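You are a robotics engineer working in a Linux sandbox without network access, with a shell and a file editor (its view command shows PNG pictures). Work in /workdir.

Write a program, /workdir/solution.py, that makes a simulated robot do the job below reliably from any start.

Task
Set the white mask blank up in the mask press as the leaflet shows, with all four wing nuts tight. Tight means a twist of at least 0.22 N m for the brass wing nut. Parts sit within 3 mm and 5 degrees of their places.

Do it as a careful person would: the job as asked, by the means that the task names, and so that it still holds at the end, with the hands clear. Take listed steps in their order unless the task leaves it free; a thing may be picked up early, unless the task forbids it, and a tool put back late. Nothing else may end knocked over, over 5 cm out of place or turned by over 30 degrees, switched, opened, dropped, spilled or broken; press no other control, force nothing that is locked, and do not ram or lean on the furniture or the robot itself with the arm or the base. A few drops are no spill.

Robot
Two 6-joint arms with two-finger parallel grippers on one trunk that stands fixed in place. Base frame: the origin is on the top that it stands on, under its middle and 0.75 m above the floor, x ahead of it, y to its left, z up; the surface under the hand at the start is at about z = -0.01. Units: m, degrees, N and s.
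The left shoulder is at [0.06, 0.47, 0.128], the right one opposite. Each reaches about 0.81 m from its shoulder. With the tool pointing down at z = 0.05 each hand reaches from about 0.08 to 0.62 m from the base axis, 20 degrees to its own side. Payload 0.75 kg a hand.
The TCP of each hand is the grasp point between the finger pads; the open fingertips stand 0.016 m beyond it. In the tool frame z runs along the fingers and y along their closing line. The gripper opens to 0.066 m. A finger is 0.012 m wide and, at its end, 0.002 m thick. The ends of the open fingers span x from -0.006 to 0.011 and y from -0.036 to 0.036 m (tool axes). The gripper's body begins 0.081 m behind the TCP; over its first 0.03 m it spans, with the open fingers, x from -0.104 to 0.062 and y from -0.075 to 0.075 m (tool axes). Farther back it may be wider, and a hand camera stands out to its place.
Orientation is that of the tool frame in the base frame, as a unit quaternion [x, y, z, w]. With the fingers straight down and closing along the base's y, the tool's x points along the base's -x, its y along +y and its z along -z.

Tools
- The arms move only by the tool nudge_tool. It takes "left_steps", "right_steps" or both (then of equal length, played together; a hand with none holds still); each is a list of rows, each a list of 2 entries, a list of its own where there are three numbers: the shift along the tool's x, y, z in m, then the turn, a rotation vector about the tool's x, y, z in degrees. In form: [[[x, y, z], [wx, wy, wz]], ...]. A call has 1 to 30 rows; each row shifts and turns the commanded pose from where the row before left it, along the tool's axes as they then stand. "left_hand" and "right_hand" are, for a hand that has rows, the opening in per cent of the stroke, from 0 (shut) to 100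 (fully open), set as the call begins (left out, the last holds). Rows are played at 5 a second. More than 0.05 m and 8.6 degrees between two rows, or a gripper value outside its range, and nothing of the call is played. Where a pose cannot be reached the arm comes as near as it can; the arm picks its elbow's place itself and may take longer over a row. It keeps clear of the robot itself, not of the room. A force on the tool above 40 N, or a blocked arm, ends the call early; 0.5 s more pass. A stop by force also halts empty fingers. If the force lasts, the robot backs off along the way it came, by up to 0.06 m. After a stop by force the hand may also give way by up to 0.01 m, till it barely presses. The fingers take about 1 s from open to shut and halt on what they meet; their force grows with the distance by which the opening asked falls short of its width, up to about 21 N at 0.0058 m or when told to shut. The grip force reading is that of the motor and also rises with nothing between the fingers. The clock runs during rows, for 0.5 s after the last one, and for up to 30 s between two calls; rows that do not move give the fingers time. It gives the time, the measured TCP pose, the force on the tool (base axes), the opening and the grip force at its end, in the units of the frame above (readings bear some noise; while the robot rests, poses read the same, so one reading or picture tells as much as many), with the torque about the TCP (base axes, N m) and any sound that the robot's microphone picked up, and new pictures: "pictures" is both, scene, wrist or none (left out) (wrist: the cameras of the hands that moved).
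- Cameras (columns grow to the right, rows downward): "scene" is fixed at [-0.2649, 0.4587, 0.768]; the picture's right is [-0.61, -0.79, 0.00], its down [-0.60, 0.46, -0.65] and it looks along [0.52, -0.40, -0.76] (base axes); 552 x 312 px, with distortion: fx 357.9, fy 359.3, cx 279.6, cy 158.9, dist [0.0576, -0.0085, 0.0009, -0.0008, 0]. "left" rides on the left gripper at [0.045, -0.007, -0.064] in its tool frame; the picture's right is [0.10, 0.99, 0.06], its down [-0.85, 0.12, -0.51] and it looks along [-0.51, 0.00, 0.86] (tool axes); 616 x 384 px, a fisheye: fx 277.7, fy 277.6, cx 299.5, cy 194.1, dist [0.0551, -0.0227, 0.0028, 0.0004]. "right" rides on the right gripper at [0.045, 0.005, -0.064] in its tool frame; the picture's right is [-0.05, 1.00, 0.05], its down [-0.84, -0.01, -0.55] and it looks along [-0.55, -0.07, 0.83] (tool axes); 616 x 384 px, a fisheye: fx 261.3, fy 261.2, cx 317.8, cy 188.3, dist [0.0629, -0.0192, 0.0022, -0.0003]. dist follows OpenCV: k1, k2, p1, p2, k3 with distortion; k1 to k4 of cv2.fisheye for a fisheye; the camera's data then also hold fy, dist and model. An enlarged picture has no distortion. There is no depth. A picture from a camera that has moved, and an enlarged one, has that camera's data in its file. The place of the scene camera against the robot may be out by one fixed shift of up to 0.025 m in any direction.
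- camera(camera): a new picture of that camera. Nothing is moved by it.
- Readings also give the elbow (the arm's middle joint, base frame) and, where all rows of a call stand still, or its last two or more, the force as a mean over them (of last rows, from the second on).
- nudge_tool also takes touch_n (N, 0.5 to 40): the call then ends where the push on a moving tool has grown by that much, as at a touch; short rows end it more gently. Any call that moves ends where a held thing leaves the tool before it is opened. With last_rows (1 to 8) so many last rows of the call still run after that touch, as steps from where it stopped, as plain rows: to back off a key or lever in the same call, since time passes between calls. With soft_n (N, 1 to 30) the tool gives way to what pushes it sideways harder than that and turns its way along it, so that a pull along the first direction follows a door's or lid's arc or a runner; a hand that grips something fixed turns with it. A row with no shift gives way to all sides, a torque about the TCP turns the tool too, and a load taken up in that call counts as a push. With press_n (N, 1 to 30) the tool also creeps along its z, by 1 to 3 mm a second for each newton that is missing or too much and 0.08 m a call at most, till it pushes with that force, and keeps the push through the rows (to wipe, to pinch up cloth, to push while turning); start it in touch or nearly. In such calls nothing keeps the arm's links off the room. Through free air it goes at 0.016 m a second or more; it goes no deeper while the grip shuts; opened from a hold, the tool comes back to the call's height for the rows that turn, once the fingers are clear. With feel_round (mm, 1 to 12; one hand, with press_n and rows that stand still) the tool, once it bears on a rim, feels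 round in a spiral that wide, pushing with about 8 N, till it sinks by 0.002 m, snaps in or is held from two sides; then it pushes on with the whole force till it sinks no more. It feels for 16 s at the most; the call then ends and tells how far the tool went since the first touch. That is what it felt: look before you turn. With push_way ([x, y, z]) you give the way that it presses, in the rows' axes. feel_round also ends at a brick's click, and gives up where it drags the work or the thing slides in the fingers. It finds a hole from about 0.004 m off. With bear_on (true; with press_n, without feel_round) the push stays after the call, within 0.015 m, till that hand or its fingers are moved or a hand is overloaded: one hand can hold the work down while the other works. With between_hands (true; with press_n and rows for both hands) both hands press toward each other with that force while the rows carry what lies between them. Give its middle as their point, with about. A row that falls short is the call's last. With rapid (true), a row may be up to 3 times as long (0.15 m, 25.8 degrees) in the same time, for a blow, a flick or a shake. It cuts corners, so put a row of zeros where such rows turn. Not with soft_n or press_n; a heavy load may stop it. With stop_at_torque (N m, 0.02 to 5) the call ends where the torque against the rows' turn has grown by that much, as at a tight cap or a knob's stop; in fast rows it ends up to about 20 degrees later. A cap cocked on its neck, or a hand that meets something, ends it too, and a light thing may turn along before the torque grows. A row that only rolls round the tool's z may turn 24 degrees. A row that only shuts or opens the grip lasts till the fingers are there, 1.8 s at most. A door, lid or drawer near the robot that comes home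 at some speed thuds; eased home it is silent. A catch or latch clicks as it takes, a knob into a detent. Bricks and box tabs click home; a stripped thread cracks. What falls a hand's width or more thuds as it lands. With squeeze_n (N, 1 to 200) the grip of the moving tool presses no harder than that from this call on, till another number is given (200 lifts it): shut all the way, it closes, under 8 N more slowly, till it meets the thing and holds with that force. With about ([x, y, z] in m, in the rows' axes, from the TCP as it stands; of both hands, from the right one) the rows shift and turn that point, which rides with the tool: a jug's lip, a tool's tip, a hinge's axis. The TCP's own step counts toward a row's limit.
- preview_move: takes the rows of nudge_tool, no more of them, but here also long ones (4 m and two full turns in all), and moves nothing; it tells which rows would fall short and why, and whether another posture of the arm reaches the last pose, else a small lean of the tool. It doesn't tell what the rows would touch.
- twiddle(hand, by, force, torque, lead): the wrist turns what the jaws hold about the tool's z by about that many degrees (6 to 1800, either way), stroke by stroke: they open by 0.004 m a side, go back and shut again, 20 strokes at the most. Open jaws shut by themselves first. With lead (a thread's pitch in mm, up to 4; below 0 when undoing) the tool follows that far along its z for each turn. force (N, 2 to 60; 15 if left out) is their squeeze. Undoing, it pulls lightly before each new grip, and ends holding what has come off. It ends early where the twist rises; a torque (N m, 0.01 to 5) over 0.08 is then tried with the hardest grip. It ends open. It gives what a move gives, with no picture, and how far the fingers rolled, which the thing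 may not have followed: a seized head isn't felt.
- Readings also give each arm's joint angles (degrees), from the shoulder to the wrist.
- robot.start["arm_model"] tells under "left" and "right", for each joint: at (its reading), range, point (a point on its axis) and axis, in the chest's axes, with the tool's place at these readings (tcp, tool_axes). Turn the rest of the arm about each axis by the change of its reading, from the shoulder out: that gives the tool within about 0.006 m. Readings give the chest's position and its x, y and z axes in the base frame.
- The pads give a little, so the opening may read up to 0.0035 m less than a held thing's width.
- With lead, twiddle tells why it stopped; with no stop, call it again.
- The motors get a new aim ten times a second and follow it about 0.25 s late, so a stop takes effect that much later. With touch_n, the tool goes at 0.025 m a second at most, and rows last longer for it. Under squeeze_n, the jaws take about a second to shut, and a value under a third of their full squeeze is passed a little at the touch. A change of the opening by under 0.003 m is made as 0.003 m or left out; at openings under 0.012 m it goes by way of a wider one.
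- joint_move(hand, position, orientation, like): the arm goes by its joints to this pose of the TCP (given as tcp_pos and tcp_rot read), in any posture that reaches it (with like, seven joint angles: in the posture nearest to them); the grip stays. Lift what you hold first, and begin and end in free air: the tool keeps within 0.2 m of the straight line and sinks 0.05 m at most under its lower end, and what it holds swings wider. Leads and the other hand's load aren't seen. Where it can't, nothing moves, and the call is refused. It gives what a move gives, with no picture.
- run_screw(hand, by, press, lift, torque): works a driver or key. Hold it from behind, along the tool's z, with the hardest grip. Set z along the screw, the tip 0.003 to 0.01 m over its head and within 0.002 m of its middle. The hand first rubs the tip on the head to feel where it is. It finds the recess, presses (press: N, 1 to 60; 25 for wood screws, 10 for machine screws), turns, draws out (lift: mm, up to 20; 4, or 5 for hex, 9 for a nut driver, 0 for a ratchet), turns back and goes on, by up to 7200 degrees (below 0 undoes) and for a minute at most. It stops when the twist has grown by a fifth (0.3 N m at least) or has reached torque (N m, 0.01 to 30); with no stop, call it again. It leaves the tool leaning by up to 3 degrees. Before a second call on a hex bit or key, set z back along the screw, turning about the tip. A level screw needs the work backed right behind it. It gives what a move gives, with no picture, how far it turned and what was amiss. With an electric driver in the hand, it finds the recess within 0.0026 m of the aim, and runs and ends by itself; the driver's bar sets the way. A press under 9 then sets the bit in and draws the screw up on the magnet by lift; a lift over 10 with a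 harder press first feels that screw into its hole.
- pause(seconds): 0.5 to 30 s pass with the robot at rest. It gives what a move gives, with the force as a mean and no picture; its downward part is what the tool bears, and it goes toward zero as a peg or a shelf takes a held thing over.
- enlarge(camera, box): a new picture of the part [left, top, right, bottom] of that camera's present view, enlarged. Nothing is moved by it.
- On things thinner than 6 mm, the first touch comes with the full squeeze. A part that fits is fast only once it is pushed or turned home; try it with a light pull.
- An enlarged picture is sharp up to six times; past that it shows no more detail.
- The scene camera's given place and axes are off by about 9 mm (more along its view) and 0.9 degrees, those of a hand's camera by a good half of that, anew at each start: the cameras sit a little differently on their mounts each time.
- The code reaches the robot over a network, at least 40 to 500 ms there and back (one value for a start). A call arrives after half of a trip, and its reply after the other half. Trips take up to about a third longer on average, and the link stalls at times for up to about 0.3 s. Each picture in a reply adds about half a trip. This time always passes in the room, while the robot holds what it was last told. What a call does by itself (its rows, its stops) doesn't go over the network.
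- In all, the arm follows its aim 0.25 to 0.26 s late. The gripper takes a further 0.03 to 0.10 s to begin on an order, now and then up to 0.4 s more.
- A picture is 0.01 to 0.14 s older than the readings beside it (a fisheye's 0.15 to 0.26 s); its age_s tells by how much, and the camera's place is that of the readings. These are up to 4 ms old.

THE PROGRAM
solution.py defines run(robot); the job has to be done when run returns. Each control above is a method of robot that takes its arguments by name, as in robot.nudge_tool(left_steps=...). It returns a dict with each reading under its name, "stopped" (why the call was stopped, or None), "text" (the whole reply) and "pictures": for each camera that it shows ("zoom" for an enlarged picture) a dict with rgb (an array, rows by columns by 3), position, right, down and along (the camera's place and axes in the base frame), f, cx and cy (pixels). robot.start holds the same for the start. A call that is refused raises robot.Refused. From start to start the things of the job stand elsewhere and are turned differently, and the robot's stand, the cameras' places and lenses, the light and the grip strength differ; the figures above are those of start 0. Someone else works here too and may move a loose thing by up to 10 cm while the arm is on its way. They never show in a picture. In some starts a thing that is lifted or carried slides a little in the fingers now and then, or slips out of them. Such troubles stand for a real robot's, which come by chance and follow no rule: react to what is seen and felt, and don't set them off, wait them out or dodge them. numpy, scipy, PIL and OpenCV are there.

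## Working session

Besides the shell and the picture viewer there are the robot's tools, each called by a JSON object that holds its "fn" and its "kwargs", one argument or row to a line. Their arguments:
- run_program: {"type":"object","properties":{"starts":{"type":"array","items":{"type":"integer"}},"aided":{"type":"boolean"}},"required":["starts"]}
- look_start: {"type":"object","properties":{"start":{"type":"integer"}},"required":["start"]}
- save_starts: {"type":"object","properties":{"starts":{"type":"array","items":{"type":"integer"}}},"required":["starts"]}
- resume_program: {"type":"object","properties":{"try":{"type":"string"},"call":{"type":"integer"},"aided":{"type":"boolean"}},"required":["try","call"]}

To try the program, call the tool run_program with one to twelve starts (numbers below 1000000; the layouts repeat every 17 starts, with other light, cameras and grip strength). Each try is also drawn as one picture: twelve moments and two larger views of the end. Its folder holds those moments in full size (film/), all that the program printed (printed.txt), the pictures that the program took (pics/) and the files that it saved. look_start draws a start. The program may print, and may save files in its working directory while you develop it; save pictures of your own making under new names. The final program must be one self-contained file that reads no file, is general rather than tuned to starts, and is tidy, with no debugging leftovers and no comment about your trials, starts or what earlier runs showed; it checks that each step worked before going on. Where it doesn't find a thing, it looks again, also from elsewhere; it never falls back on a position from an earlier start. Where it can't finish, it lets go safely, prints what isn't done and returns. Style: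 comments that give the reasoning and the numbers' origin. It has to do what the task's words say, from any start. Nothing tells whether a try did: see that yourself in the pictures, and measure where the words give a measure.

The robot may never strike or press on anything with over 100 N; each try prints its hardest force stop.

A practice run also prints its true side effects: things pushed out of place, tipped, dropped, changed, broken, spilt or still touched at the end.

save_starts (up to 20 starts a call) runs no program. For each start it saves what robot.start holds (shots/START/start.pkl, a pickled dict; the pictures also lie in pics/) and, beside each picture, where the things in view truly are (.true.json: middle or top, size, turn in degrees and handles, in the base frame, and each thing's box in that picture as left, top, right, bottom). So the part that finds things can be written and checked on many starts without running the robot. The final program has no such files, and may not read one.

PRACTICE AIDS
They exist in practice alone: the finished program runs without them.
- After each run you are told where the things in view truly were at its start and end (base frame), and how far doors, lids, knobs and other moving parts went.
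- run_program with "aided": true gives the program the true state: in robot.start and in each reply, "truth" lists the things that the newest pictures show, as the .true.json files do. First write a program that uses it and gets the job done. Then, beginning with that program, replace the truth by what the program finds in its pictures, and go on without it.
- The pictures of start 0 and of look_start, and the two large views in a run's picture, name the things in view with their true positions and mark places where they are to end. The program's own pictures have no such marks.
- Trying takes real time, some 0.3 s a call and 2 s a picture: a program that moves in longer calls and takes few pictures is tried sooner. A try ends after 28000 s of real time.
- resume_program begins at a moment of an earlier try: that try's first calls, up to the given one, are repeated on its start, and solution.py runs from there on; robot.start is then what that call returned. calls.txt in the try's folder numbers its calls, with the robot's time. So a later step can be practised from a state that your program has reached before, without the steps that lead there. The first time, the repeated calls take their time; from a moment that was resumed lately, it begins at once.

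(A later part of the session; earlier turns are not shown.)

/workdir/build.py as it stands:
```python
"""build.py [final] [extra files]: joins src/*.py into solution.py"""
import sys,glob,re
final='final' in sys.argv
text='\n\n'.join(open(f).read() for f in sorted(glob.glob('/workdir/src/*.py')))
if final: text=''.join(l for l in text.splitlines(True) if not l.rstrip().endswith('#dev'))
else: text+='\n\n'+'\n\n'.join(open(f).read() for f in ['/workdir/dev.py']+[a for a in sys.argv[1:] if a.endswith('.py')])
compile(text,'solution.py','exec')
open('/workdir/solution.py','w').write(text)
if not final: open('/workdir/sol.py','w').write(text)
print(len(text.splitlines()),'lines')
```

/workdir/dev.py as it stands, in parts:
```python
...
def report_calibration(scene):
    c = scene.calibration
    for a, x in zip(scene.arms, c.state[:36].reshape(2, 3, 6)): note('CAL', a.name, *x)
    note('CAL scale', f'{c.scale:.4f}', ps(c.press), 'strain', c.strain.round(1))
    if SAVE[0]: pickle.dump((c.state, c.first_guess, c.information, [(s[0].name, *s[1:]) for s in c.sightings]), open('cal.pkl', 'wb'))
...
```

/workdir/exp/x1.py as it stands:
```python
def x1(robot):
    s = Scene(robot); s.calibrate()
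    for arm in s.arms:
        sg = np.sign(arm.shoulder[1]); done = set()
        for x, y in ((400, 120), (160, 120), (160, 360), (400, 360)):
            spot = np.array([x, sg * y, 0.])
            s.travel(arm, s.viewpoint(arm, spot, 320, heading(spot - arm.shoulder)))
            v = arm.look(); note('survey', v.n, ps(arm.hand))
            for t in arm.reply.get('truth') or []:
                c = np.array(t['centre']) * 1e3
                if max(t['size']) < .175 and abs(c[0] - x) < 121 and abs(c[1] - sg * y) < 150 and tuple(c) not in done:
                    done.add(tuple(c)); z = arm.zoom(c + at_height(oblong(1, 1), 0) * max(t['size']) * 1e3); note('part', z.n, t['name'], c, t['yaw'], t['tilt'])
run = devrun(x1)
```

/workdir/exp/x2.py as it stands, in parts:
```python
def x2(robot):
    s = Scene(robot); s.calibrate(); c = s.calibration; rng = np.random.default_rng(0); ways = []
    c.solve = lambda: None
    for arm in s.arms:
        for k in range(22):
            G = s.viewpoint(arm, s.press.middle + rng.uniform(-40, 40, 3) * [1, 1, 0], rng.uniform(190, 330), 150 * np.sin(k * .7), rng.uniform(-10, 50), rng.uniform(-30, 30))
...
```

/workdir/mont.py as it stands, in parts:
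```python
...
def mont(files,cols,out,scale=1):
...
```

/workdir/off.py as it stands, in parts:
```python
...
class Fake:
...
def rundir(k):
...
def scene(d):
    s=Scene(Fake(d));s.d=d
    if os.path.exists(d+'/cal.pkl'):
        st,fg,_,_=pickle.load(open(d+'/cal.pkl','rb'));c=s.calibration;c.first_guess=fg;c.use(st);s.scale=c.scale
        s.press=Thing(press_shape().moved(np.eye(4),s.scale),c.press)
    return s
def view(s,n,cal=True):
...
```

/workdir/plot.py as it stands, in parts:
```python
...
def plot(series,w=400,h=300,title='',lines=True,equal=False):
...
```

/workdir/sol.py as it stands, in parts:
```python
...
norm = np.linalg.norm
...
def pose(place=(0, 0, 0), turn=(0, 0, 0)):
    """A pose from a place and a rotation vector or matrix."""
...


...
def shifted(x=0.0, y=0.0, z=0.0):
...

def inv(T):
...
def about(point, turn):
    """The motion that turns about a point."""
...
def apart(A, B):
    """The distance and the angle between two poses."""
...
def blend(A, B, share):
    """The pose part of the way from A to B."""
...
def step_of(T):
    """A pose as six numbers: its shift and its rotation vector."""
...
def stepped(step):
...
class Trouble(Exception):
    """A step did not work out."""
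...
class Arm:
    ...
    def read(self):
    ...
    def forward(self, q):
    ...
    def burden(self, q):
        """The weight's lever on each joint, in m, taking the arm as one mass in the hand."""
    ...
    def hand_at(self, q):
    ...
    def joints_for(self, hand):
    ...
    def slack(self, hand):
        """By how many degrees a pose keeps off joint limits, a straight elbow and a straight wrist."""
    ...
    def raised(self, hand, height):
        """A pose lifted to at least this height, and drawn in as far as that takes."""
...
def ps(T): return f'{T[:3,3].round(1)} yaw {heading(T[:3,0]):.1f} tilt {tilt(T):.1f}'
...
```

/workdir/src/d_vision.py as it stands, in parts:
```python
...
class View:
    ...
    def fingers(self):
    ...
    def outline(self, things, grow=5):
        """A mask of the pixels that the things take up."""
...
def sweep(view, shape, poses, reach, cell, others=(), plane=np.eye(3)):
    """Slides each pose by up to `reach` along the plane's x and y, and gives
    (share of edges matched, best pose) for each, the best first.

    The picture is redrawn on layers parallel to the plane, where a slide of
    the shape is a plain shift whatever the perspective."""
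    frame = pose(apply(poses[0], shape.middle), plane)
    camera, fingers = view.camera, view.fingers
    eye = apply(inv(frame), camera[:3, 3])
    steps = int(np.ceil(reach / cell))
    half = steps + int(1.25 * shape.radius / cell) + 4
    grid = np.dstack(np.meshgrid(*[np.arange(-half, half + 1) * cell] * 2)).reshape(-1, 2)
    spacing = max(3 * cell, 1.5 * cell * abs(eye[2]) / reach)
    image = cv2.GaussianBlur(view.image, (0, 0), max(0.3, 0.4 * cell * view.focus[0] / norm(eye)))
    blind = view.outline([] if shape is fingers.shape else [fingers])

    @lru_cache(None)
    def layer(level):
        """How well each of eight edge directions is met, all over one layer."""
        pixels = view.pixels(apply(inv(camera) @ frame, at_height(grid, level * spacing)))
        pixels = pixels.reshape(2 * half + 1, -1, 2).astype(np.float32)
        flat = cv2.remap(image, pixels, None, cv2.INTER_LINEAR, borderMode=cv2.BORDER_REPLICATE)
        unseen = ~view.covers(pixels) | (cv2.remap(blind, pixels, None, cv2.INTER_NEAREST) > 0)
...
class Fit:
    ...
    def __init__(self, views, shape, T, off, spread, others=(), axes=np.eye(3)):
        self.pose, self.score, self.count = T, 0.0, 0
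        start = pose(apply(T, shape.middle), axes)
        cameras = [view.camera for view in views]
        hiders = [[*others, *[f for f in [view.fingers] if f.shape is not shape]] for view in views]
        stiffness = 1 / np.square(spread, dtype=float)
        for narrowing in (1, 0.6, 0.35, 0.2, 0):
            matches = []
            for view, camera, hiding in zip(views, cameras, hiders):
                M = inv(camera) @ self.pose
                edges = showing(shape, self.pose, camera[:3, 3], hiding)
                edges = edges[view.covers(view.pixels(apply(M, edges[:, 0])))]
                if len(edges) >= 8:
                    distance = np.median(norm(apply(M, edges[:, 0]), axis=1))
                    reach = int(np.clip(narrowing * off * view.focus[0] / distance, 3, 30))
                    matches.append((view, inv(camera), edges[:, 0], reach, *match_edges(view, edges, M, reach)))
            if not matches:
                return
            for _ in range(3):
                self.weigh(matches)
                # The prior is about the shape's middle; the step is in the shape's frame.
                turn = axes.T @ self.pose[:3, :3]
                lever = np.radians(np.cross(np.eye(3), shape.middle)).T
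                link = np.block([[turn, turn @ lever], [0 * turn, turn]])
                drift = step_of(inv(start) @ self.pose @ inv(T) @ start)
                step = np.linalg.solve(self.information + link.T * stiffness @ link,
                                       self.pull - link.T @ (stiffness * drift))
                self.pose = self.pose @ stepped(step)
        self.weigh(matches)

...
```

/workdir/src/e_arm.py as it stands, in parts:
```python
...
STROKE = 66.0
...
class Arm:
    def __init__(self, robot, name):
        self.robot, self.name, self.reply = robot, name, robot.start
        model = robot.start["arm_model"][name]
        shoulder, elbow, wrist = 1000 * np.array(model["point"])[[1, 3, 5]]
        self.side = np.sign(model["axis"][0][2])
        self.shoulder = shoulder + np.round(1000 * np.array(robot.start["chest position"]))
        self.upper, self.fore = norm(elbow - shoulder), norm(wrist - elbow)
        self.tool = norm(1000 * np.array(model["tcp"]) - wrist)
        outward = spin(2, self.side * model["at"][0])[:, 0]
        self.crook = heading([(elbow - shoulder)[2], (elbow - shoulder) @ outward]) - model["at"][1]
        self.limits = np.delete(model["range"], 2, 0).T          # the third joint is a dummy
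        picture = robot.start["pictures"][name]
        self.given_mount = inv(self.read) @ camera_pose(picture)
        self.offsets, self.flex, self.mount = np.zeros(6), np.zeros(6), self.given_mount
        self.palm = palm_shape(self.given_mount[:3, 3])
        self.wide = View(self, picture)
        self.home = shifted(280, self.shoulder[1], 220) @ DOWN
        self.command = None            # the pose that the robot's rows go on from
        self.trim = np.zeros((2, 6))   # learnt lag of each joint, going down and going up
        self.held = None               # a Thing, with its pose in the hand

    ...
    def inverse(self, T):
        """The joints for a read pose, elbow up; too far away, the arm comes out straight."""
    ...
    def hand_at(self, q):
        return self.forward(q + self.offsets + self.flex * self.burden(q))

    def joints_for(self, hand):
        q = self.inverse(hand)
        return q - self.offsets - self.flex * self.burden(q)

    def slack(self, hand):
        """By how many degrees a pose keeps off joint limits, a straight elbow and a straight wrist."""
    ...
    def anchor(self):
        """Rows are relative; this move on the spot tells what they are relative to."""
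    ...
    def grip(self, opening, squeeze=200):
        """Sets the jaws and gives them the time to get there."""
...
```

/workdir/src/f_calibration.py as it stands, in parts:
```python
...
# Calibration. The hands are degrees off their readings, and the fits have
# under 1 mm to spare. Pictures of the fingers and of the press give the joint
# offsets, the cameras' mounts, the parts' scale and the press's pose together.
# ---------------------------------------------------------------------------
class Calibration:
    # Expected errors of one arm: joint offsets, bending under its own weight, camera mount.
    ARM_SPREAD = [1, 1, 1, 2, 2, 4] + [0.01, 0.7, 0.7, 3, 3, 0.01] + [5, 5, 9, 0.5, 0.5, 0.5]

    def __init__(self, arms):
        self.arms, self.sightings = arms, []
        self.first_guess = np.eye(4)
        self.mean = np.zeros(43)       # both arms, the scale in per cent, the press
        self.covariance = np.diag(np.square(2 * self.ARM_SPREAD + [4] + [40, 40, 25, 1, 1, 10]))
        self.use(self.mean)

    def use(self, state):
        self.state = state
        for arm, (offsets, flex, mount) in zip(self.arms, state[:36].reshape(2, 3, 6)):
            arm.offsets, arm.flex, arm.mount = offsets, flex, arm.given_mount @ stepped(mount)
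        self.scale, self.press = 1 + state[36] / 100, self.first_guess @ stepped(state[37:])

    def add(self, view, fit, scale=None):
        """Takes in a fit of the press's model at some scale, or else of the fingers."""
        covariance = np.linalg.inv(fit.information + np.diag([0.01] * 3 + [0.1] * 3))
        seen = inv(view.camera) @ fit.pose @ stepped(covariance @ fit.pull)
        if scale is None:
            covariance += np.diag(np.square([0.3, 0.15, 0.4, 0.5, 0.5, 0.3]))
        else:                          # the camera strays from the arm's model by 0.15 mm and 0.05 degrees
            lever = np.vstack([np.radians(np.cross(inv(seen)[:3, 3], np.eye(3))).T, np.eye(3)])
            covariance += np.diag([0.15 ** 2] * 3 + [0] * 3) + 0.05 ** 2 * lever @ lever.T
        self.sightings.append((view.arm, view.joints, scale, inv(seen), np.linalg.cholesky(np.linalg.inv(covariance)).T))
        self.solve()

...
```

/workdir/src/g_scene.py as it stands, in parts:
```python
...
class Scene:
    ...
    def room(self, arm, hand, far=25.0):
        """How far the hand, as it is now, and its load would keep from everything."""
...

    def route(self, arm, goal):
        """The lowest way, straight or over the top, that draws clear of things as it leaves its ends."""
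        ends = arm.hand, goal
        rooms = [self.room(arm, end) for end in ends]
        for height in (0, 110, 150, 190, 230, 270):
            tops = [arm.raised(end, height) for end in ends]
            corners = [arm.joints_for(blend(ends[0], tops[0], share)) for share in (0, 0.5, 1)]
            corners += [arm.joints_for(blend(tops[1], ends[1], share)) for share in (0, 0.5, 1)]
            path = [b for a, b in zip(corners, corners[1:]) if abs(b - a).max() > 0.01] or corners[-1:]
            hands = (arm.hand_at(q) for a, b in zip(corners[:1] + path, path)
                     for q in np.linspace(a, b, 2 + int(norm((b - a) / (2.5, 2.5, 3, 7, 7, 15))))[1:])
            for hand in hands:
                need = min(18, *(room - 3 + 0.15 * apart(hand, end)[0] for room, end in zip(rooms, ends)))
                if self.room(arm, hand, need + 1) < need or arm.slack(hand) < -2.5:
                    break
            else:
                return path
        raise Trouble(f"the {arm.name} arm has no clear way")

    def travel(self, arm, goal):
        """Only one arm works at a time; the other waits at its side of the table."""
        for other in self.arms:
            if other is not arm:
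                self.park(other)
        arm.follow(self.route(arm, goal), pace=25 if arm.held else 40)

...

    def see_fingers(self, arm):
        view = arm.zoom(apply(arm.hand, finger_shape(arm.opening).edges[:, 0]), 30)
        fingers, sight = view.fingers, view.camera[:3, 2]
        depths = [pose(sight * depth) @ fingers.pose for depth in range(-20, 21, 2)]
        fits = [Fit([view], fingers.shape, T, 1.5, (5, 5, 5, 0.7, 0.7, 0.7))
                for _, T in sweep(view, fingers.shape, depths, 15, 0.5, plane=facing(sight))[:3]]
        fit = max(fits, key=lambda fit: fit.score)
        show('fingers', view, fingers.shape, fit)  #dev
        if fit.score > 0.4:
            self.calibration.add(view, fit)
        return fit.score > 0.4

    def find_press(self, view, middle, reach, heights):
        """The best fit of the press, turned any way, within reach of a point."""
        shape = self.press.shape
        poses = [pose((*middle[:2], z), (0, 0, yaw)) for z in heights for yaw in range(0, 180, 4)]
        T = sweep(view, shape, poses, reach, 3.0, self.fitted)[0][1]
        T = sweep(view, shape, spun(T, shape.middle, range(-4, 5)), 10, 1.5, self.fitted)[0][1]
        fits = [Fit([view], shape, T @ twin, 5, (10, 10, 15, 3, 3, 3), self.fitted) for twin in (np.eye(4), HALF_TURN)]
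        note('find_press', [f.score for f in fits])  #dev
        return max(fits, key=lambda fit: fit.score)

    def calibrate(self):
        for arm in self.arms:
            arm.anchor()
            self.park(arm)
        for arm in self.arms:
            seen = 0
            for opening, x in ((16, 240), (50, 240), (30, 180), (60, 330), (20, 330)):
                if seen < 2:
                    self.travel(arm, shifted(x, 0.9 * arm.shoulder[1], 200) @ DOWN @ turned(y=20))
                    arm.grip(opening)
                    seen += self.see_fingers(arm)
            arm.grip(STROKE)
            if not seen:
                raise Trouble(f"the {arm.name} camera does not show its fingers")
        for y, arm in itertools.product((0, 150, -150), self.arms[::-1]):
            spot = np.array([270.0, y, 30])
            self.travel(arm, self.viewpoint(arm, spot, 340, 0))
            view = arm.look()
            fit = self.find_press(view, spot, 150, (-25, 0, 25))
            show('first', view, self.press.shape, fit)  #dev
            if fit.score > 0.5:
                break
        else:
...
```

{"fn": "run_program", "kwargs": {
  "starts": [6,0],
  "aided": true
}}

```text
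start 6: the program ran to its end; ended at 230 s after 158 calls; force stops 0; side effects: none; picture: runs/011_start6/film.png
truly, at the start (base frame, m): mask press middle [0.292, -0.064, 0.066], turned -93.0 degrees; red eye block middle [0.237, 0.118, 0.035], turned 135.0 degrees; red eye block middle [0.134, -0.039, 0.009], turned -103.0 degrees; white mask blank middle [0.354, 0.194, 0.031], turned 88.0 degrees; wooden top mould middle [0.366, -0.307, 0.045], turned 99.0 degrees; blue clamp bar middle [0.256, -0.349, 0.014], turned -178.0 degrees; blue clamp bar middle [0.212, -0.336, 0.014], turned -178.0 degrees; black collar middle [0.17, -0.154, 0.009], turned 75.0 degrees; black collar middle [0.154, 0.318, 0.005], turned 127.0 degrees; black collar middle [0.213, 0.345, 0.005], turned -146.0 degrees; black collar middle [0.231, 0.285, 0.013], turned 34.0 degrees; brass wing nut middle [0.439, 0.192, 0.01], turned -83.0 degrees; brass wing nut middle [0.239, 0.192, 0.019], turned 166.0 degrees; brass wing nut middle [0.363, 0.335, 0.01], turned 143.0 degrees; brass wing nut middle [0.158, -0.236, 0.007], turned -88.0 degrees; press project board middle [0.301, -0.062, 0.004], turned -88.0 degrees
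truly, at the end (base frame, m): mask press middle [0.292, -0.064, 0.066], turned -93.0 degrees; red eye block middle [0.237, 0.118, 0.035], turned 135.0 degrees; red eye block middle [0.134, -0.039, 0.009], turned -103.0 degrees; white mask blank middle [0.354, 0.194, 0.031], turned 88.0 degrees; wooden top mould middle [0.366, -0.307, 0.045], turned 99.0 degrees; blue clamp bar middle [0.256, -0.349, 0.014], turned -178.0 degrees; blue clamp bar middle [0.212, -0.336, 0.014], turned -178.0 degrees; black collar middle [0.17, -0.154, 0.009], turned 75.0 degrees; black collar middle [0.154, 0.318, 0.005], turned 127.0 degrees; black collar middle [0.213, 0.345, 0.005], turned -146.0 degrees; black collar middle [0.231, 0.285, 0.013], turned 34.0 degrees; brass wing nut middle [0.439, 0.192, 0.01], turned -83.0 degrees; brass wing nut middle [0.239, 0.192, 0.019], turned 166.0 degrees; brass wing nut middle [0.363, 0.335, 0.01], turned 143.0 degrees; brass wing nut middle [0.158, -0.236, 0.007], turned -88.0 degrees; press project board middle [0.301, -0.062, 0.004], turned -88.0 degrees
Traceback (most recent call last):
  File "solution.py", line 1093, in run
    try: fn(Spy(robot))
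         ~~^^^^^^^^^^^^
  File "solution.py", line 1106, in x2
    s.travel(arm, G)
    ~~~~~~~~^^^^^^^^
  File "solution.py", line 951, in travel
    arm.follow(self.route(arm, goal), pace=25 if arm.held else 40)
               ~~~~~~~~~~^^^^^^^^^^^
  File "solution.py", line 944, in route
    raise Trouble(f"the {arm.name} arm has no clear way")
<run_path>.Trouble: the left arm has no clear way

start 0: the program ran to its end; ended at 162 s after 134 calls; force stops 0; side effects: none; picture: runs/011_start0/film.png
truly, at the start (base frame, m): mask press middle [0.257, 0.002, 0.054], turned 178.0 degrees; red eye block middle [0.222, 0.169, 0.024], turned 154.0 degrees; red eye block middle [0.201, 0.378, 0.016], turned 141.0 degrees; white mask blank middle [0.357, 0.313, 0.017], turned -105.0 degrees; wooden top mould middle [0.388, -0.271, 0.034], turned 96.0 degrees; blue clamp bar middle [0.307, -0.32, 0.004], turned -168.0 degrees; blue clamp bar middle [0.244, -0.371, 0.004], turned 4.0 degrees; black collar middle [0.198, 0.207, 0.003], turned -37.0 degrees; black collar middle [0.138, 0.21, -0.005], turned -84.0 degrees; black collar middle [0.125, 0.338, -0.001], turned 96.0 degrees; black collar middle [0.159, 0.318, 0.003], turned -149.0 degrees; brass wing nut middle [0.173, 0.125, 0.009], turned 59.0 degrees; brass wing nut middle [0.245, 0.243, 0.009], turned 140.0 degrees; brass wing nut middle [0.23, 0.348, 0.009], turned -26.0 degrees; brass wing nut middle [0.181, -0.207, 0.0], turned -62.0 degrees; press project board middle [0.306, -0.025, -0.006], turned -84.0 degrees
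truly, at the end (base frame, m): mask press middle [0.257, 0.002, 0.054], turned 178.0 degrees; red eye block middle [0.222, 0.169, 0.024], turned 154.0 degrees; red eye block middle [0.201, 0.378, 0.016], turned 141.0 degrees; white mask blank middle [0.357, 0.313, 0.017], turned -105.0 degrees; wooden top mould middle [0.388, -0.271, 0.034], turned 96.0 degrees; blue clamp bar middle [0.307, -0.32, 0.004], turned -168.0 degrees; blue clamp bar middle [0.244, -0.371, 0.004], turned 4.0 degrees; black collar middle [0.198, 0.207, 0.003], turned -37.0 degrees; black collar middle [0.138, 0.21, -0.005], turned -84.0 degrees; black collar middle [0.125, 0.338, -0.001], turned 96.0 degrees; black collar middle [0.159, 0.318, 0.003], turned -149.0 degrees; brass wing nut middle [0.173, 0.125, 0.009], turned 59.0 degrees; brass wing nut middle [0.245, 0.243, 0.009], turned 140.0 degrees; brass wing nut middle [0.23, 0.348, 0.009], turned -26.0 degrees; brass wing nut middle [0.181, -0.207, 0.0], turned -62.0 degrees; press project board middle [0.306, -0.025, -0.006], turned -84.0 degrees
Traceback (most recent call last):
  File "solution.py", line 1093, in run
    try: fn(Spy(robot))
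         ~~^^^^^^^^^^^^
  File "solution.py", line 1106, in x2
    s.travel(arm, G)
    ~~~~~~~~^^^^^^^^
  File "solution.py", line 951, in travel
    arm.follow(self.route(arm, goal), pace=25 if arm.held else 40)
               ~~~~~~~~~~^^^^^^^^^^^
  File "solution.py", line 944, in route
    raise Trouble(f"the {arm.name} arm has no clear way")
<run_path>.Trouble: the left arm has no clear way
```

```bash
cd /workdir && cat > tmp/c1.py <<'E'
from off import *
def load(k):
    d=rundir(k);s=scene(d);st,fg,S,ways=pickle.load(open(d+'/cal2.pkl','rb'));return s,st,fg,S[-len(ways):],ways,S[:4]
TERMS={'off':6,'mount':6,'flex':6,'gain':6,'way':6,'sgn':6,'base':6,'len':3,'cos':6,'sin':6,'sin2':6,'cos2':6}
IX={};n=0
for k,m in TERMS.items(): IX[k]=slice(n,n+m);n+=m
def res(x,s,fg,S,ways):
    out=[];P=fg@stepped(x[-6:]);sc=1+x[-7]/100
    for (name,q,scale,back,W),way in zip(S,ways):
        i=int(name=='right');a=s.arms[i];p=x[i*n:(i+1)*n];b=a.burden(q);r=np.radians(q-[0,20,70,0,70,0])
        L=a.upper,a.fore,a.tool;a.upper,a.fore,a.tool=L+p[IX['len']]
        qq=q+p[IX['off']]+p[IX['flex']]*b+p[IX['gain']]*r+p[IX['way']]*way+p[IX['sgn']]*np.tanh(b/.005)+p[IX['cos']]*(np.cos(r)-1)+p[IX['sin']]*np.sin(r)+p[IX['cos2']]*(np.cos(2*r)-1)+p[IX['sin2']]*np.sin(2*r)
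        H=shifted(*a.shoulder)@stepped(p[IX['base']])@shifted(*-a.shoulder)@a.forward(qq);a.upper,a.fore,a.tool=L
        E=inv(H@a.given_mount@stepped(p[IX['mount']]))@P;E[:3,3]*=scale/sc
        out.append(W@step_of(back@E))
    return np.ravel(out)
for k in sys.argv[1:]:
    s,st,fg,S,ways,F=load(k);x=np.zeros(2*n+7);x[-7:]=st[36:]
    for i in(0,1): x[i*n:i*n+6]=st[18*i:18*i+6];x[i*n+6:i*n+12]=st[18*i+12:18*i+18]
    r=res(x,s,fg,S,ways);J=np.array([res(x+.01*e,s,fg,S,ways)-r for e in np.eye(len(x))]).T/.01
    def solve(cols):
        cols=[c+i*n for c in cols for i in(0,1)]+list(range(2*n,2*n+7));A=J[:,cols];d=-np.linalg.solve(A.T@A+np.eye(len(cols))*.01,A.T@r);y=x.copy();y[cols]+=d
        return np.sum((r+A@d)**2),y
    cols=list(range(12));c,y=solve(cols);print(k,len(r),'base',round(c),ps(fg@stepped(y[-6:])),y[-7])
    names=[f'{k}{j+1}' for k,m in TERMS.items() for j in range(m)]
    for t in list(TERMS)[2:]: print(t,round(solve(cols+list(range(n))[IX[t]])[0]),end='; ')
    print()
    for it in range(8):
        c,j=min((solve(cols+[j])[0],j) for j in range(n) if j not in cols);cols.append(j);y=solve(cols)[1];print(' +',names[j],round(c),y[[j,j+n]],ps(fg@stepped(y[-6:])),round(y[-7],2))
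    for name,q,_,back,W in F:
        i=int(name=='right');print('finger',name,step_of(back@inv(s.arms[i].given_mount@stepped(y[i*n+6:i*n+12]))))
E
./py tmp/c1.py 011_start6 011_start0
```

```text
Traceback (most recent call last):
  File "/workdir/tmp/c1.py", line 18, in <module>
    s,st,fg,S,ways,F=load(k);x=np.zeros(2*n+7);x[-7:]=st[36:]
                     ~~~~^^^
  File "/workdir/tmp/c1.py", line 3, in load
    d=rundir(k);s=scene(d);st,fg,S,ways=pickle.load(open(d+'/cal2.pkl','rb'));return s,st,fg,S[-len(ways):],ways,S[:4]
                                                    ~~~~^^^^^^^^^^^^^^^^^^^^
FileNotFoundError: [Errno 2] No such file or directory: '/workdir/runs/011_start6/cal2.pkl'
```

```bash
cd /workdir && python3 - <<'E'
s=open('/workdir/src/g_scene.py').read()
a=s.index("    def route(");b=s.index("    def travel(")
s=s[:a]+'''    def route(self, arm, goal):
        """The lowest way that draws clear of things as it leaves its ends:
        straight, over the top, or by way of the arm's own side to roll there."""
        ends = arm.hand, goal
        rooms = [self.room(arm, end) for end in ends]
        for detour, height in itertools.product((0, 0.4, 1), (0, 110, 150, 190, 230, 270)):
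            up, down = ([arm.joints_for(blend(end, arm.raised(end, height), share)) for share in (0, 0.5, 1)]
                        for end in ends)
            aside = [q + detour * (arm.joints_for(arm.home) - q) * (1, 1, 1, 1, 1, 0) for q in (up[-1], down[-1])]
            corners = up + aside + down[::-1]
            path = [b for a, b in zip(corners, corners[1:]) if abs(b - a).max() > 0.01] or corners[-1:]
            hands = (arm.hand_at(q) for a, b in zip(corners[:1] + path, path)
                     for q in np.linspace(a, b, 2 + int(norm((b - a) / (2.5, 2.5, 3, 7, 7, 15))))[1:])
            for hand in hands:
                need = min(18, *(room - 3 + 0.15 * apart(hand, end)[0] for room, end in zip(rooms, ends)))
                if self.room(arm, hand, need + 1) < need or arm.slack(hand) < -2.5:
                    break
            else:
                return path
        raise Trouble(f"the {arm.name} arm has no clear way")

'''+s[b:]
open('/workdir/src/g_scene.py','w').write(s)
s=open('exp/x2.py').read()
s=s.replace("            s.travel(arm, G)\n","            try: s.travel(arm, G)\n            except Trouble: continue\n")
open('exp/x2.py','w').write(s)
E
python3 build.py exp/x2.py
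```

```text
1117 lines
```

{"fn": "run_program", "kwargs": {
  "starts": [6,3],
  "aided": true
}}

```text
start 6: the program ran to its end; ended at 496 s after 339 calls; force stops 0; side effects: none; picture: runs/012_start6/film.png
truly, at the start (base frame, m): mask press middle [0.292, -0.064, 0.066], turned -93.0 degrees; red eye block middle [0.237, 0.118, 0.035], turned 135.0 degrees; red eye block middle [0.134, -0.039, 0.009], turned -103.0 degrees; white mask blank middle [0.354, 0.194, 0.031], turned 88.0 degrees; wooden top mould middle [0.366, -0.307, 0.045], turned 99.0 degrees; blue clamp bar middle [0.256, -0.349, 0.014], turned -178.0 degrees; blue clamp bar middle [0.212, -0.336, 0.014], turned -178.0 degrees; black collar middle [0.17, -0.154, 0.009], turned 75.0 degrees; black collar middle [0.154, 0.318, 0.005], turned 127.0 degrees; black collar middle [0.213, 0.345, 0.005], turned -146.0 degrees; black collar middle [0.231, 0.285, 0.013], turned 34.0 degrees; brass wing nut middle [0.439, 0.192, 0.01], turned -83.0 degrees; brass wing nut middle [0.239, 0.192, 0.019], turned 166.0 degrees; brass wing nut middle [0.363, 0.335, 0.01], turned 143.0 degrees; brass wing nut middle [0.158, -0.236, 0.007], turned -88.0 degrees; press project board middle [0.301, -0.062, 0.004], turned -88.0 degrees
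truly, at the end (base frame, m): mask press middle [0.292, -0.064, 0.066], turned -93.0 degrees; red eye block middle [0.237, 0.118, 0.035], turned 135.0 degrees; red eye block middle [0.134, -0.039, 0.009], turned -103.0 degrees; white mask blank middle [0.354, 0.194, 0.031], turned 88.0 degrees; wooden top mould middle [0.366, -0.307, 0.045], turned 99.0 degrees; blue clamp bar middle [0.256, -0.349, 0.014], turned -178.0 degrees; blue clamp bar middle [0.212, -0.336, 0.014], turned -178.0 degrees; black collar middle [0.17, -0.154, 0.009], turned 75.0 degrees; black collar middle [0.154, 0.318, 0.005], turned 127.0 degrees; black collar middle [0.213, 0.345, 0.005], turned -146.0 degrees; black collar middle [0.231, 0.285, 0.013], turned 34.0 degrees; brass wing nut middle [0.439, 0.192, 0.01], turned -83.0 degrees; brass wing nut middle [0.239, 0.192, 0.019], turned 166.0 degrees; brass wing nut middle [0.363, 0.335, 0.01], turned 143.0 degrees; brass wing nut middle [0.158, -0.236, 0.007], turned -88.0 degrees; press project board middle [0.301, -0.062, 0.004], turned -88.0 degrees

start 3: the program ran to its end; ended at 105 s after 69 calls; force stops 0; side effects: none; picture: runs/012_start3/film.png
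truly, at the start (base frame, m): mask press middle [0.23, -0.018, 0.054], turned -18.0 degrees; red eye block middle [0.307, 0.165, 0.026], turned -142.0 degrees; red eye block middle [0.196, 0.306, 0.017], turned 73.0 degrees; white mask blank middle [0.405, 0.192, 0.022], turned 86.0 degrees; wooden top mould middle [0.33, -0.323, 0.031], turned -99.0 degrees; blue clamp bar middle [0.247, -0.287, 0.006], turned 179.0 degrees; blue clamp bar middle [0.196, -0.245, 0.006], turned 177.0 degrees; black collar middle [0.234, 0.158, 0.005], turned 161.0 degrees; black collar middle [0.18, 0.176, -0.004], turned 85.0 degrees; black collar middle [0.241, 0.252, 0.005], turned -23.0 degrees; black collar middle [0.261, 0.414, -0.004], turned -67.0 degrees; brass wing nut middle [0.41, 0.327, 0.01], turned 162.0 degrees; brass wing nut middle [0.33, 0.216, 0.01], turned 79.0 degrees; brass wing nut middle [0.286, 0.332, 0.01], turned -17.0 degrees; press project board middle [0.311, -0.022, -0.004], turned -97.0 degrees; press leaflet middle [0.564, -0.049, 0.124], turned -99.0 degrees
truly, at the end (base frame, m): mask press middle [0.23, -0.018, 0.054], turned -18.0 degrees; red eye block middle [0.307, 0.165, 0.026], turned -142.0 degrees; red eye block middle [0.196, 0.306, 0.017], turned 73.0 degrees; white mask blank middle [0.405, 0.192, 0.022], turned 86.0 degrees; wooden top mould middle [0.33, -0.323, 0.031], turned -99.0 degrees; blue clamp bar middle [0.247, -0.287, 0.006], turned 179.0 degrees; blue clamp bar middle [0.196, -0.245, 0.006], turned 177.0 degrees; black collar middle [0.234, 0.158, 0.005], turned 161.0 degrees; black collar middle [0.18, 0.176, -0.004], turned 85.0 degrees; black collar middle [0.241, 0.252, 0.005], turned -23.0 degrees; black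 collar middle [0.261, 0.414, -0.004], turned -67.0 degrees; brass wing nut middle [0.41, 0.327, 0.01], turned 162.0 degrees; brass wing nut middle [0.33, 0.216, 0.01], turned 79.0 degrees; brass wing nut middle [0.286, 0.332, 0.01], turned -17.0 degrees; press project board middle [0.311, -0.022, -0.004], turned -97.0 degrees; press leaflet middle [0.564, -0.049, 0.124], turned -99.0 degrees
Traceback (most recent call last):
  File "solution.py", line 1095, in run
    try: fn(Spy(robot))
         ~~^^^^^^^^^^^^
  File "solution.py", line 1107, in x2
    G = s.viewpoint(arm, s.press.middle + rng.uniform(-40, 40, 3) * [1, 1, 0], rng.uniform(190, 330), 150 * np.sin(k * .7), rng.uniform(-10, 50), rng.uniform(-30, 30))
  File "solution.py", line 972, in viewpoint
    raise Trouble(f"the {arm.name} arm has no place to look from")
<run_path>.Trouble: the left arm has no place to look from
```

```bash
cd /workdir && ./py tmp/c1.py 012_start6 012_start3
```

```text
012_start6 528 base 2295 [288.4 -65.4  10.6] yaw -93.6 tilt 0.5 4.416941077520901
flex 2088; gain 1987; way 2285; sgn 2260; base 258; len 2206; cos 2091; sin 2013; sin2 2081; cos2 2049; 
 + base5 337 [-0.53  0.81] [287.9 -63.9  10. ] yaw -93.2 tilt 0.3 4.34
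 + base4 288 [0.27 0.04] [287.9 -63.6  10. ] yaw -93.2 tilt 0.3 4.32
 + base2 258 [-1.59 -0.37] [287.9 -64.4  10. ] yaw -93.2 tilt 0.4 4.29
 + cos2 246 [-0.13  0.25] [287.9 -64.5  10.1] yaw -93.2 tilt 0.4 4.29
 + cos25 239 [-0.08  0.  ] [287.8 -64.5  10.1] yaw -93.2 tilt 0.4 4.29
 + cos22 233 [-1.03 -1.2 ] [287.8 -64.4  10.1] yaw -93.2 tilt 0.4 4.31
 + sin1 227 [ 0.13 -0.04] [287.8 -64.4  10.1] yaw -93.2 tilt 0.4 4.32
 + sgn5 223 [-0.03 -0.01] [287.9 -64.4  10.1] yaw -93.2 tilt 0.4 4.34
finger left [-0.42 -0.12  0.4  -1.47  0.74 -0.96]
finger left [ 0.26  0.   -0.47 -0.31  0.03  0.75]
finger right [ 0.63  0.23 -1.28  0.66  0.09  0.87]
finger right [ 0.12  0.2   0.53  0.35 -0.29  0.51]Traceback (most recent call last):
  File "/workdir/tmp/c1.py", line 18, in <module>
    s,st,fg,S,ways,F=load(k);x=np.zeros(2*n+7);x[-7:]=st[36:]
                     ~~~~^^^
  File "/workdir/tmp/c1.py", line 3, in load
    d=rundir(k);s=scene(d);st,fg,S,ways=pickle.load(open(d+'/cal2.pkl','rb'));return s,st,fg,S[-len(ways):],ways,S[:4]
                                                    ~~~~^^^^^^^^^^^^^^^^^^^^
FileNotFoundError: [Errno 2] No such file or directory: '/workdir/runs/012_start3/cal2.pkl'
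```

```bash
cd /workdir
python3 - <<'E'
import re
s=open('src/e_arm.py').read()
s=s.replace("self.offsets, self.flex, self.mount = np.zeros(6), np.zeros(6), self.given_mount","self.offsets, self.stand, self.mount = np.zeros(6), np.eye(4), self.given_mount")
s=s.replace("return self.forward(q + self.offsets + self.flex * self.burden(q))","return self.stand @ self.forward(q + self.offsets)")
s=s.replace('''        q = self.inverse(hand)
        return q - self.offsets - self.flex * self.burden(q)
''','''        return self.inverse(inv(self.stand) @ hand) - self.offsets
''')
s=s.replace('''        q = self.inverse(hand)
        to_limits = np.minimum(q - self.offsets - self.limits[0], self.limits[1] - q + self.offsets)
        return min(to_limits.min() - 3, q[2] - self.crook - 12, q[4] - 12)
''','''        q = self.joints_for(hand)
        return min(*(q - self.limits[0] - 3), *(self.limits[1] - q - 3), q[2] - self.crook - 12, q[4] - 12)
''')
open('src/e_arm.py','w').write(s)
for f in('dev.py','off.py'):
    s=open(f).read().replace('.flex','.stand');open(f,'w').write(s)
s=open('src/f_calibration.py').read()
s=s.replace('''# under 1 mm to spare. Pictures of the fingers and of the press give the joint
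# offsets, the cameras' mounts, the parts' scale and the press's pose together.''','''# under 1 mm to spare. Pictures of the press from many sides give the arms'
# errors, the cameras' mounts, the parts' scale and the press's pose together.''')
s=s.replace('''joint offsets, bending under its own weight, camera mount.''','''joint offsets, how its base stands, camera mount.''')
s=s.replace("[1, 1, 1, 2, 2, 4] + [0.01, 0.7, 0.7, 3, 3, 0.01]","[1, 1, 1, 3, 2, 4] + [1, 1, 1, 0.6, 0.6, 0.01]")
s=s.replace('''(offsets, flex, mount) in zip(self.arms, state[:36].reshape(2, 3, 6)):
            arm.offsets, arm.flex, arm.mount = offsets, flex, arm.given_mount @ stepped(mount)
''','''(offsets, stand, mount) in zip(self.arms, state[:36].reshape(2, 3, 6)):
            arm.offsets, arm.mount = offsets, arm.given_mount @ stepped(mount)
            arm.stand = pose(stand[:3]) @ about(arm.shoulder * (1, 1, 0.5), stand[3:])
''')
a=s.index("    def add(");b=s.index("    def solve(")
s=s[:a]+'''    def add(self, view, fit, scale):
        """Takes in a fit of the press's model, which had the given scale."""
        covariance = np.linalg.inv(fit.information + np.diag([0.01] * 3 + [0.1] * 3))
        camera = inv(fit.pose @ stepped(covariance @ fit.pull)) @ view.camera
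        # The camera strays from the arm's model by about 0.12 mm and 0.04 degrees.
        lever = np.vstack([np.radians(np.cross(camera[:3, 3], np.eye(3))).T, np.eye(3)])
        covariance += np.diag([0.12 ** 2] * 3 + [0] * 3) + 0.04 ** 2 * lever @ lever.T
        self.sightings.append((view.arm, view.joints, scale, camera, np.linalg.cholesky(np.linalg.inv(covariance)).T))
        self.solve()

    def misfits(self, state):
        self.use(state)
        misfits = []
        for arm, joints, scale, camera, weight in self.sightings:
            expected = inv(arm.hand_at(joints) @ arm.mount) @ self.press
            expected[:3, 3] *= scale / self.scale      # a model that is too large is seen too far away
            misfits.append(weight @ step_of(camera @ expected))
        return np.array(misfits)

'''+s[b:]
s=s.replace("[40, 40, 25, 1, 1, 10]","[40, 40, 25, 0.4, 0.4, 10]")
open('src/f_calibration.py','w').write(s)
s=open('src/g_scene.py').read()
a=s.index("    def see_fingers(");b=s.index("    def find_press(");s=s[:a]+s[b:]
a=s.index("        for arm in self.arms:\n            seen = 0");b=s.index("        for y, arm in itertools");s=s[:a]+s[b:]
s=s.replace("            arm.anchor()\n","            arm.anchor()\n            arm.grip(STROKE)\n")
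open('src/g_scene.py','w').write(s)
s=open('src/d_vision.py').read()
s=s.replace("    camera, fingers = view.camera, view.fingers\n","    camera = view.camera\n").replace("view.outline([] if shape is fingers.shape else [fingers])","view.outline([view.fingers])")
s=s.replace("[[*others, *[f for f in [view.fingers] if f.shape is not shape]] for view in views]","[[*others, view.fingers] for view in views]")
open('src/d_vision.py','w').write(s)
E
python3 build.py exp/x1.py
cat > tmp/c2.py <<'E'
from off import *
for k in('012_start6','012_start3','010_start0'):
    d=rundir(k);s=Scene(Fake(d));c=s.calibration;st,fg,_,S=pickle.load(open(d+'/cal.pkl','rb'));c.first_guess=fg
    for x in S[4:]:
        c.sightings.append((s.arms[x[0]=='right'],*x[1:]))
        a=c.sightings[-1][0];c.use(c.state);E=inv(a.hand_at(x[1])@a.mount)@c.press;E[:3,3]*=x[2]/c.scale;print(step_of(x[3]@E)[:3].round().astype(int),end='')
        c.solve()
    print();report_calibration(s);sd=np.sqrt(np.diag(np.linalg.inv(c.information)));print(sd[12:18],sd[30:])
    if k=='012_start6':
        c.sightings=[(s.arms[x[0]=='right'],*x[1:]) for x in pickle.load(open(d+'/cal2.pkl','rb'))[2][4:]];c.solve();c.strain=c.strain[:9];report_calibration(s)
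E
./py tmp/c2.py
```

```text
1088 lines
[ 1 -3 -2][0 3 4][-1  1  1][ 0 -1  0][0 0 0][0 0 0][0 0 0][ -8  14 -17][ 2 -2  1][-4  0 -1][0 0 0][0 0 0][1 0 0][0 0 0]
   1s c0 CAL left [ 1.12  0.65  0.12 -3.66  0.65  0.82] [-0.08 -0.45 -0.    0.26 -0.72 -0.  ] [-3.44 -3.32 11.77  0.   -0.36 -0.22]
   1s c0 CAL right [-0.16 -0.29 -0.4   0.85  1.64  1.46] [ 0.08  0.45  0.02  0.13  0.55 -0.  ] [1.27 0.9  0.92 0.61 0.03 0.01]
   1s c0 CAL scale 1.0422 [288.3 -63.   11.1] yaw -93.1 tilt 0.2 strain [0.7 1.3 1.  1.3 0.6 1.  1.  0.7 2.2 0.7 0.9 1.7 1.3 1.1]
[0.41 0.29 0.51 0.05 0.27 0.41] [0.42 0.27 0.43 0.04 0.28 0.41 0.14 0.86 0.97 1.43 0.29 0.1  0.11]
   1s c0 CAL left [ 1.13  0.64  0.08 -3.71  0.66  0.8 ] [-0.08 -0.49 -0.    0.29 -0.69 -0.  ] [-3.41 -3.24 11.49  0.01 -0.35 -0.22]
   1s c0 CAL right [-0.2  -0.36 -0.42  0.86  1.67  1.41] [ 0.08  0.5   0.02  0.08  0.59 -0.  ] [1.2  1.02 0.71 0.63 0.04 0.01]
   1s c0 CAL scale 1.0428 [288.6 -63.2  11.3] yaw -93.1 tilt 0.1 strain [1.3 1.1 1.3 1.8 0.5 1.3 0.9 0.7 2.7]
[  2 -11   7][0 4 4][11  2 -2][0 0 1][0 0 0][0 0 0][0 0 0][-19   6  -1][-1 -3  2][ 0 -1  1][0 0 1][0 0 0][ 0 -1  0][0 0 0]
   2s c0 CAL left [-1.46  0.2   0.16  3.66  0.76 -0.97] [ 0.12  0.74  0.1  -0.36  0.34  0.  ] [ 4.84 -4.7  -4.93  0.36 -0.16 -0.13]
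   2s c0 CAL right [ 0.45  0.16  0.01 -0.99 -0.05 -1.2 ] [-0.12 -0.73 -0.1   0.18  0.49  0.  ] [ -2.3   -4.39 -12.26   0.15   0.03   0.03]
   2s c0 CAL scale 0.9878 [229.4 -19.9   0.2] yaw -18.2 tilt 0.4 strain [0.6 1.2 0.8 1.7 0.9 0.7 1.8 1.4 0.9 1.1 1.6 1.2 1.1 0.9]
[0.49 0.25 0.49 0.05 0.29 0.4 ] [0.52 0.29 0.46 0.04 0.3  0.4  0.14 0.98 0.84 1.2  0.13 0.28 0.12]
[0 9 1][-6 -2  2][ 2 -2  2][0 0 0][0 0 0][0 0 0][0 0 0][17 14 11][-3 -1  1][3 3 2][-1  0  0][0 0 0][0 0 0][0 0 0]
   2s c0 CAL left [-0.81  0.29  0.21  3.42 -1.59 -0.35] [ 0.05  1.05  0.03 -0.25 -0.13  0.  ] [  1.97   2.2  -11.03   0.05  -0.33  -0.22]
   2s c0 CAL right [-0.02  0.49  0.37 -0.92 -0.79 -1.12] [-0.05 -1.05 -0.02  0.09 -0.37 -0.  ] [-3.23 -4.69 -6.08  0.11  0.1   0.07]
   2s c0 CAL scale 0.9964 [259.3  -0.6   0.2] yaw 177.3 tilt 0.2 strain [0.5 0.7 0.8 1.1 0.7 0.4 1.6 2.3 1.1 1.1 1.4 0.9 1.3 0.8]
[0.45 0.24 0.48 0.05 0.25 0.43] [0.47 0.25 0.47 0.04 0.27 0.41 0.14 0.96 0.83 1.31 0.1  0.29 0.11]
```

```bash
cd /workdir && cat > tmp/k1.py <<'E'
from off import *
from plot import plot
pts={k:[] for k in('red','blue','brass','black','board','mould','mask blank','all')};crops=[]
for d in sorted(glob.glob('shots/*/')):
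    row={}
    for h in('left','right'):
        im=cv2.imread(f'{d}pics/000_{h}.png');L=np.log(cv2.GaussianBlur(im,(0,0),.8)[:,:,::-1]+25.)
        pts['all'].append(np.median(L[:150,100:500].reshape(-1,3),0))
        for t in json.load(open(f'{d}pics/000_{h}.true.json'))['things']:
            x0,y0,x1,y1=t['box']
            if x0<0 or y0<0 or x1-x0<4 or y1-y0<4 or y0>150: continue
            P=L[y0:y1,x0:x1].reshape(-1,3);r,g,b=P.T
            for k,f,q in(('red',r-g,.25),('blue',b-r,.15),('brass',g-b,.15),('black',-g,.25),('board',b-r,.3),('mould',r-b,.4),('mask blank',b,.25)):
                if k in t['name']:
                    pts[k].append(np.median(P[f>=np.quantile(f,1-q)],0))
    crops.append(cv2.imread(f'{d}pics/000_left.png')[:200,:400])
ims=[]
for fx,fy,t in((lambda p:p[:,0]-p[:,1],lambda p:p[:,1]-p[:,2],'r-g vs g-b'),(lambda p:p[:,0]-p[:,2],lambda p:p.max(1),'r-b vs max')):
    ims.append(plot([(fx(np.array(pts[k])),fy(np.array(pts[k]))) for k in('red','board','blue','brass','mould','mask blank','black','all')],800,400,t,lines=False))
mont(crops[:20],5,'tmp/b.png',.8);cv2.imwrite('tmp/a.png',np.vstack([np.hstack(ims),cv2.imread('tmp/b.png')]))
E
./py tmp/k1.py
```

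```text
Traceback (most recent call last):
  File "/workdir/tmp/k1.py", line 10, in <module>
    x0,y0,x1,y1=t['box']
                ~^^^^^^^
KeyError: 'box'
```

View /workdir/tmp/a.png

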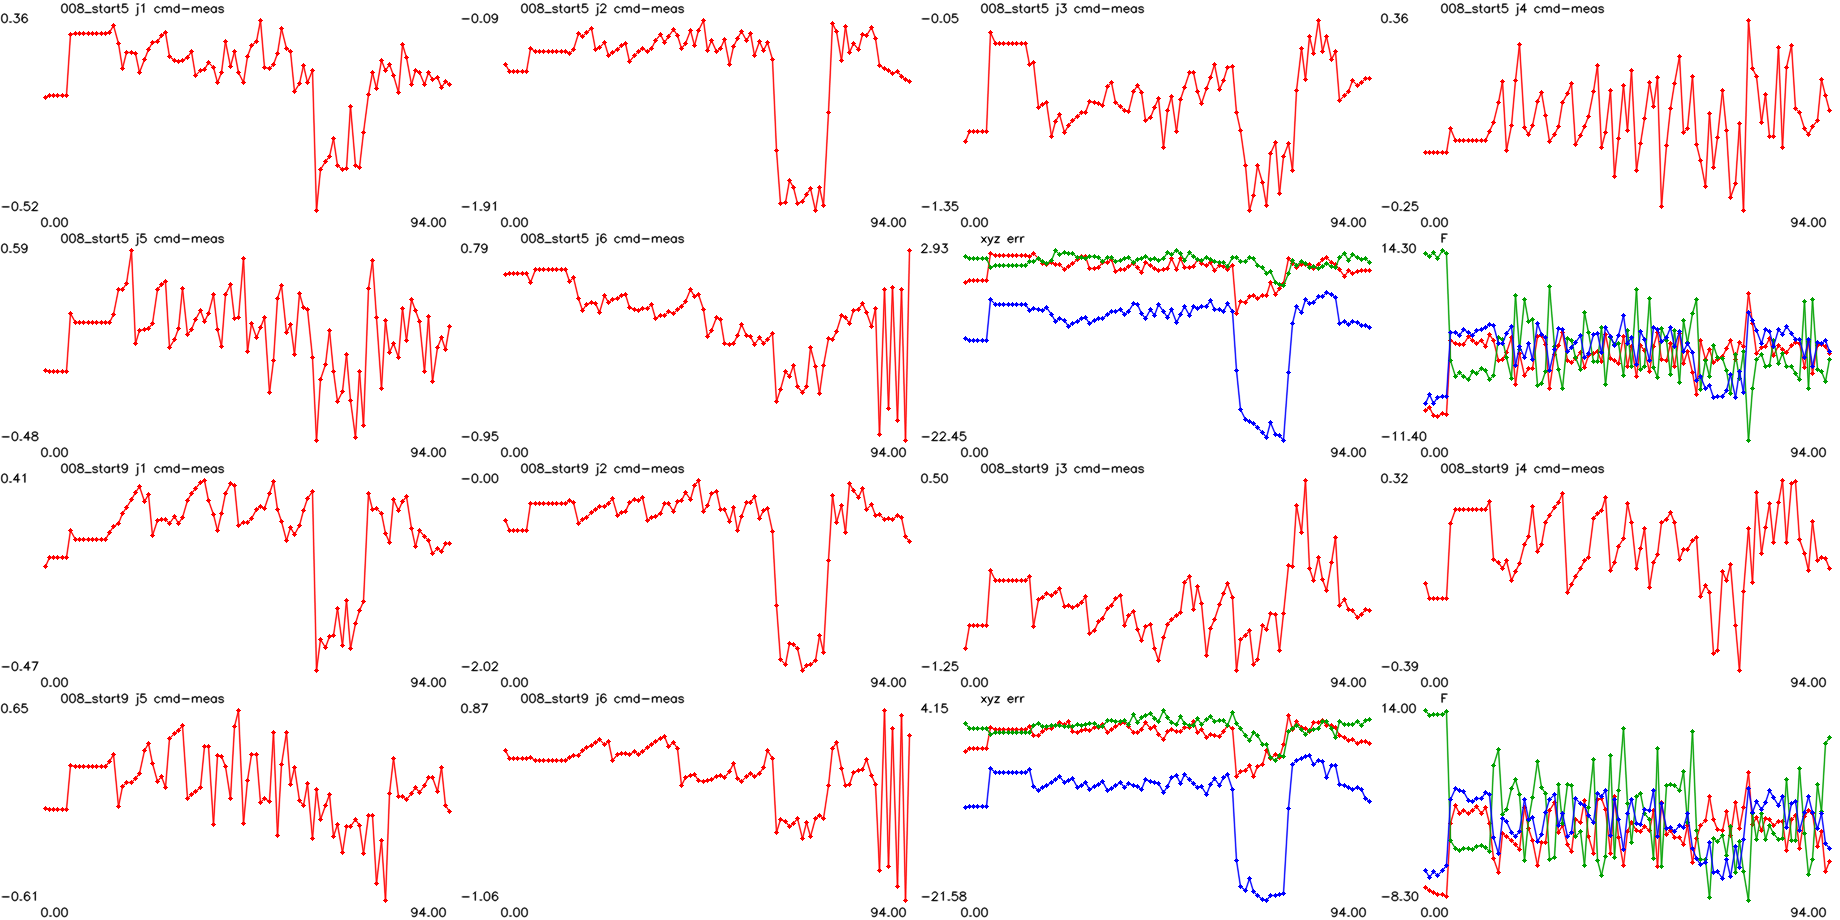

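```bash
cd /workdir && sed -i "s/=t\['box'\]/=t.get('box',[-1]*4)/" tmp/k1.py && rm tmp/a.png && ./py tmp/k1.py
```

```text
Traceback (most recent call last):
  File "/workdir/tmp/k1.py", line 15, in <module>
    pts[k].append(np.median(P[f>=np.quantile(f,1-q)],0))
                                 ~~~~~~~~~~~^^^^^^^
IndexError: index -1 is out of bounds for axis 0 with size 0
```

View /workdir/tmp/a.png

```text
The path /workdir/tmp/a.png does not exist. Please provide a valid path.
```

```bash
cd /workdir && sed -i "s/or y0>150: continue/or y0>150 or x1>610: continue/" tmp/k1.py && ./py tmp/k1.py 2>&1 | tail -3
```

```text
(no output)
```

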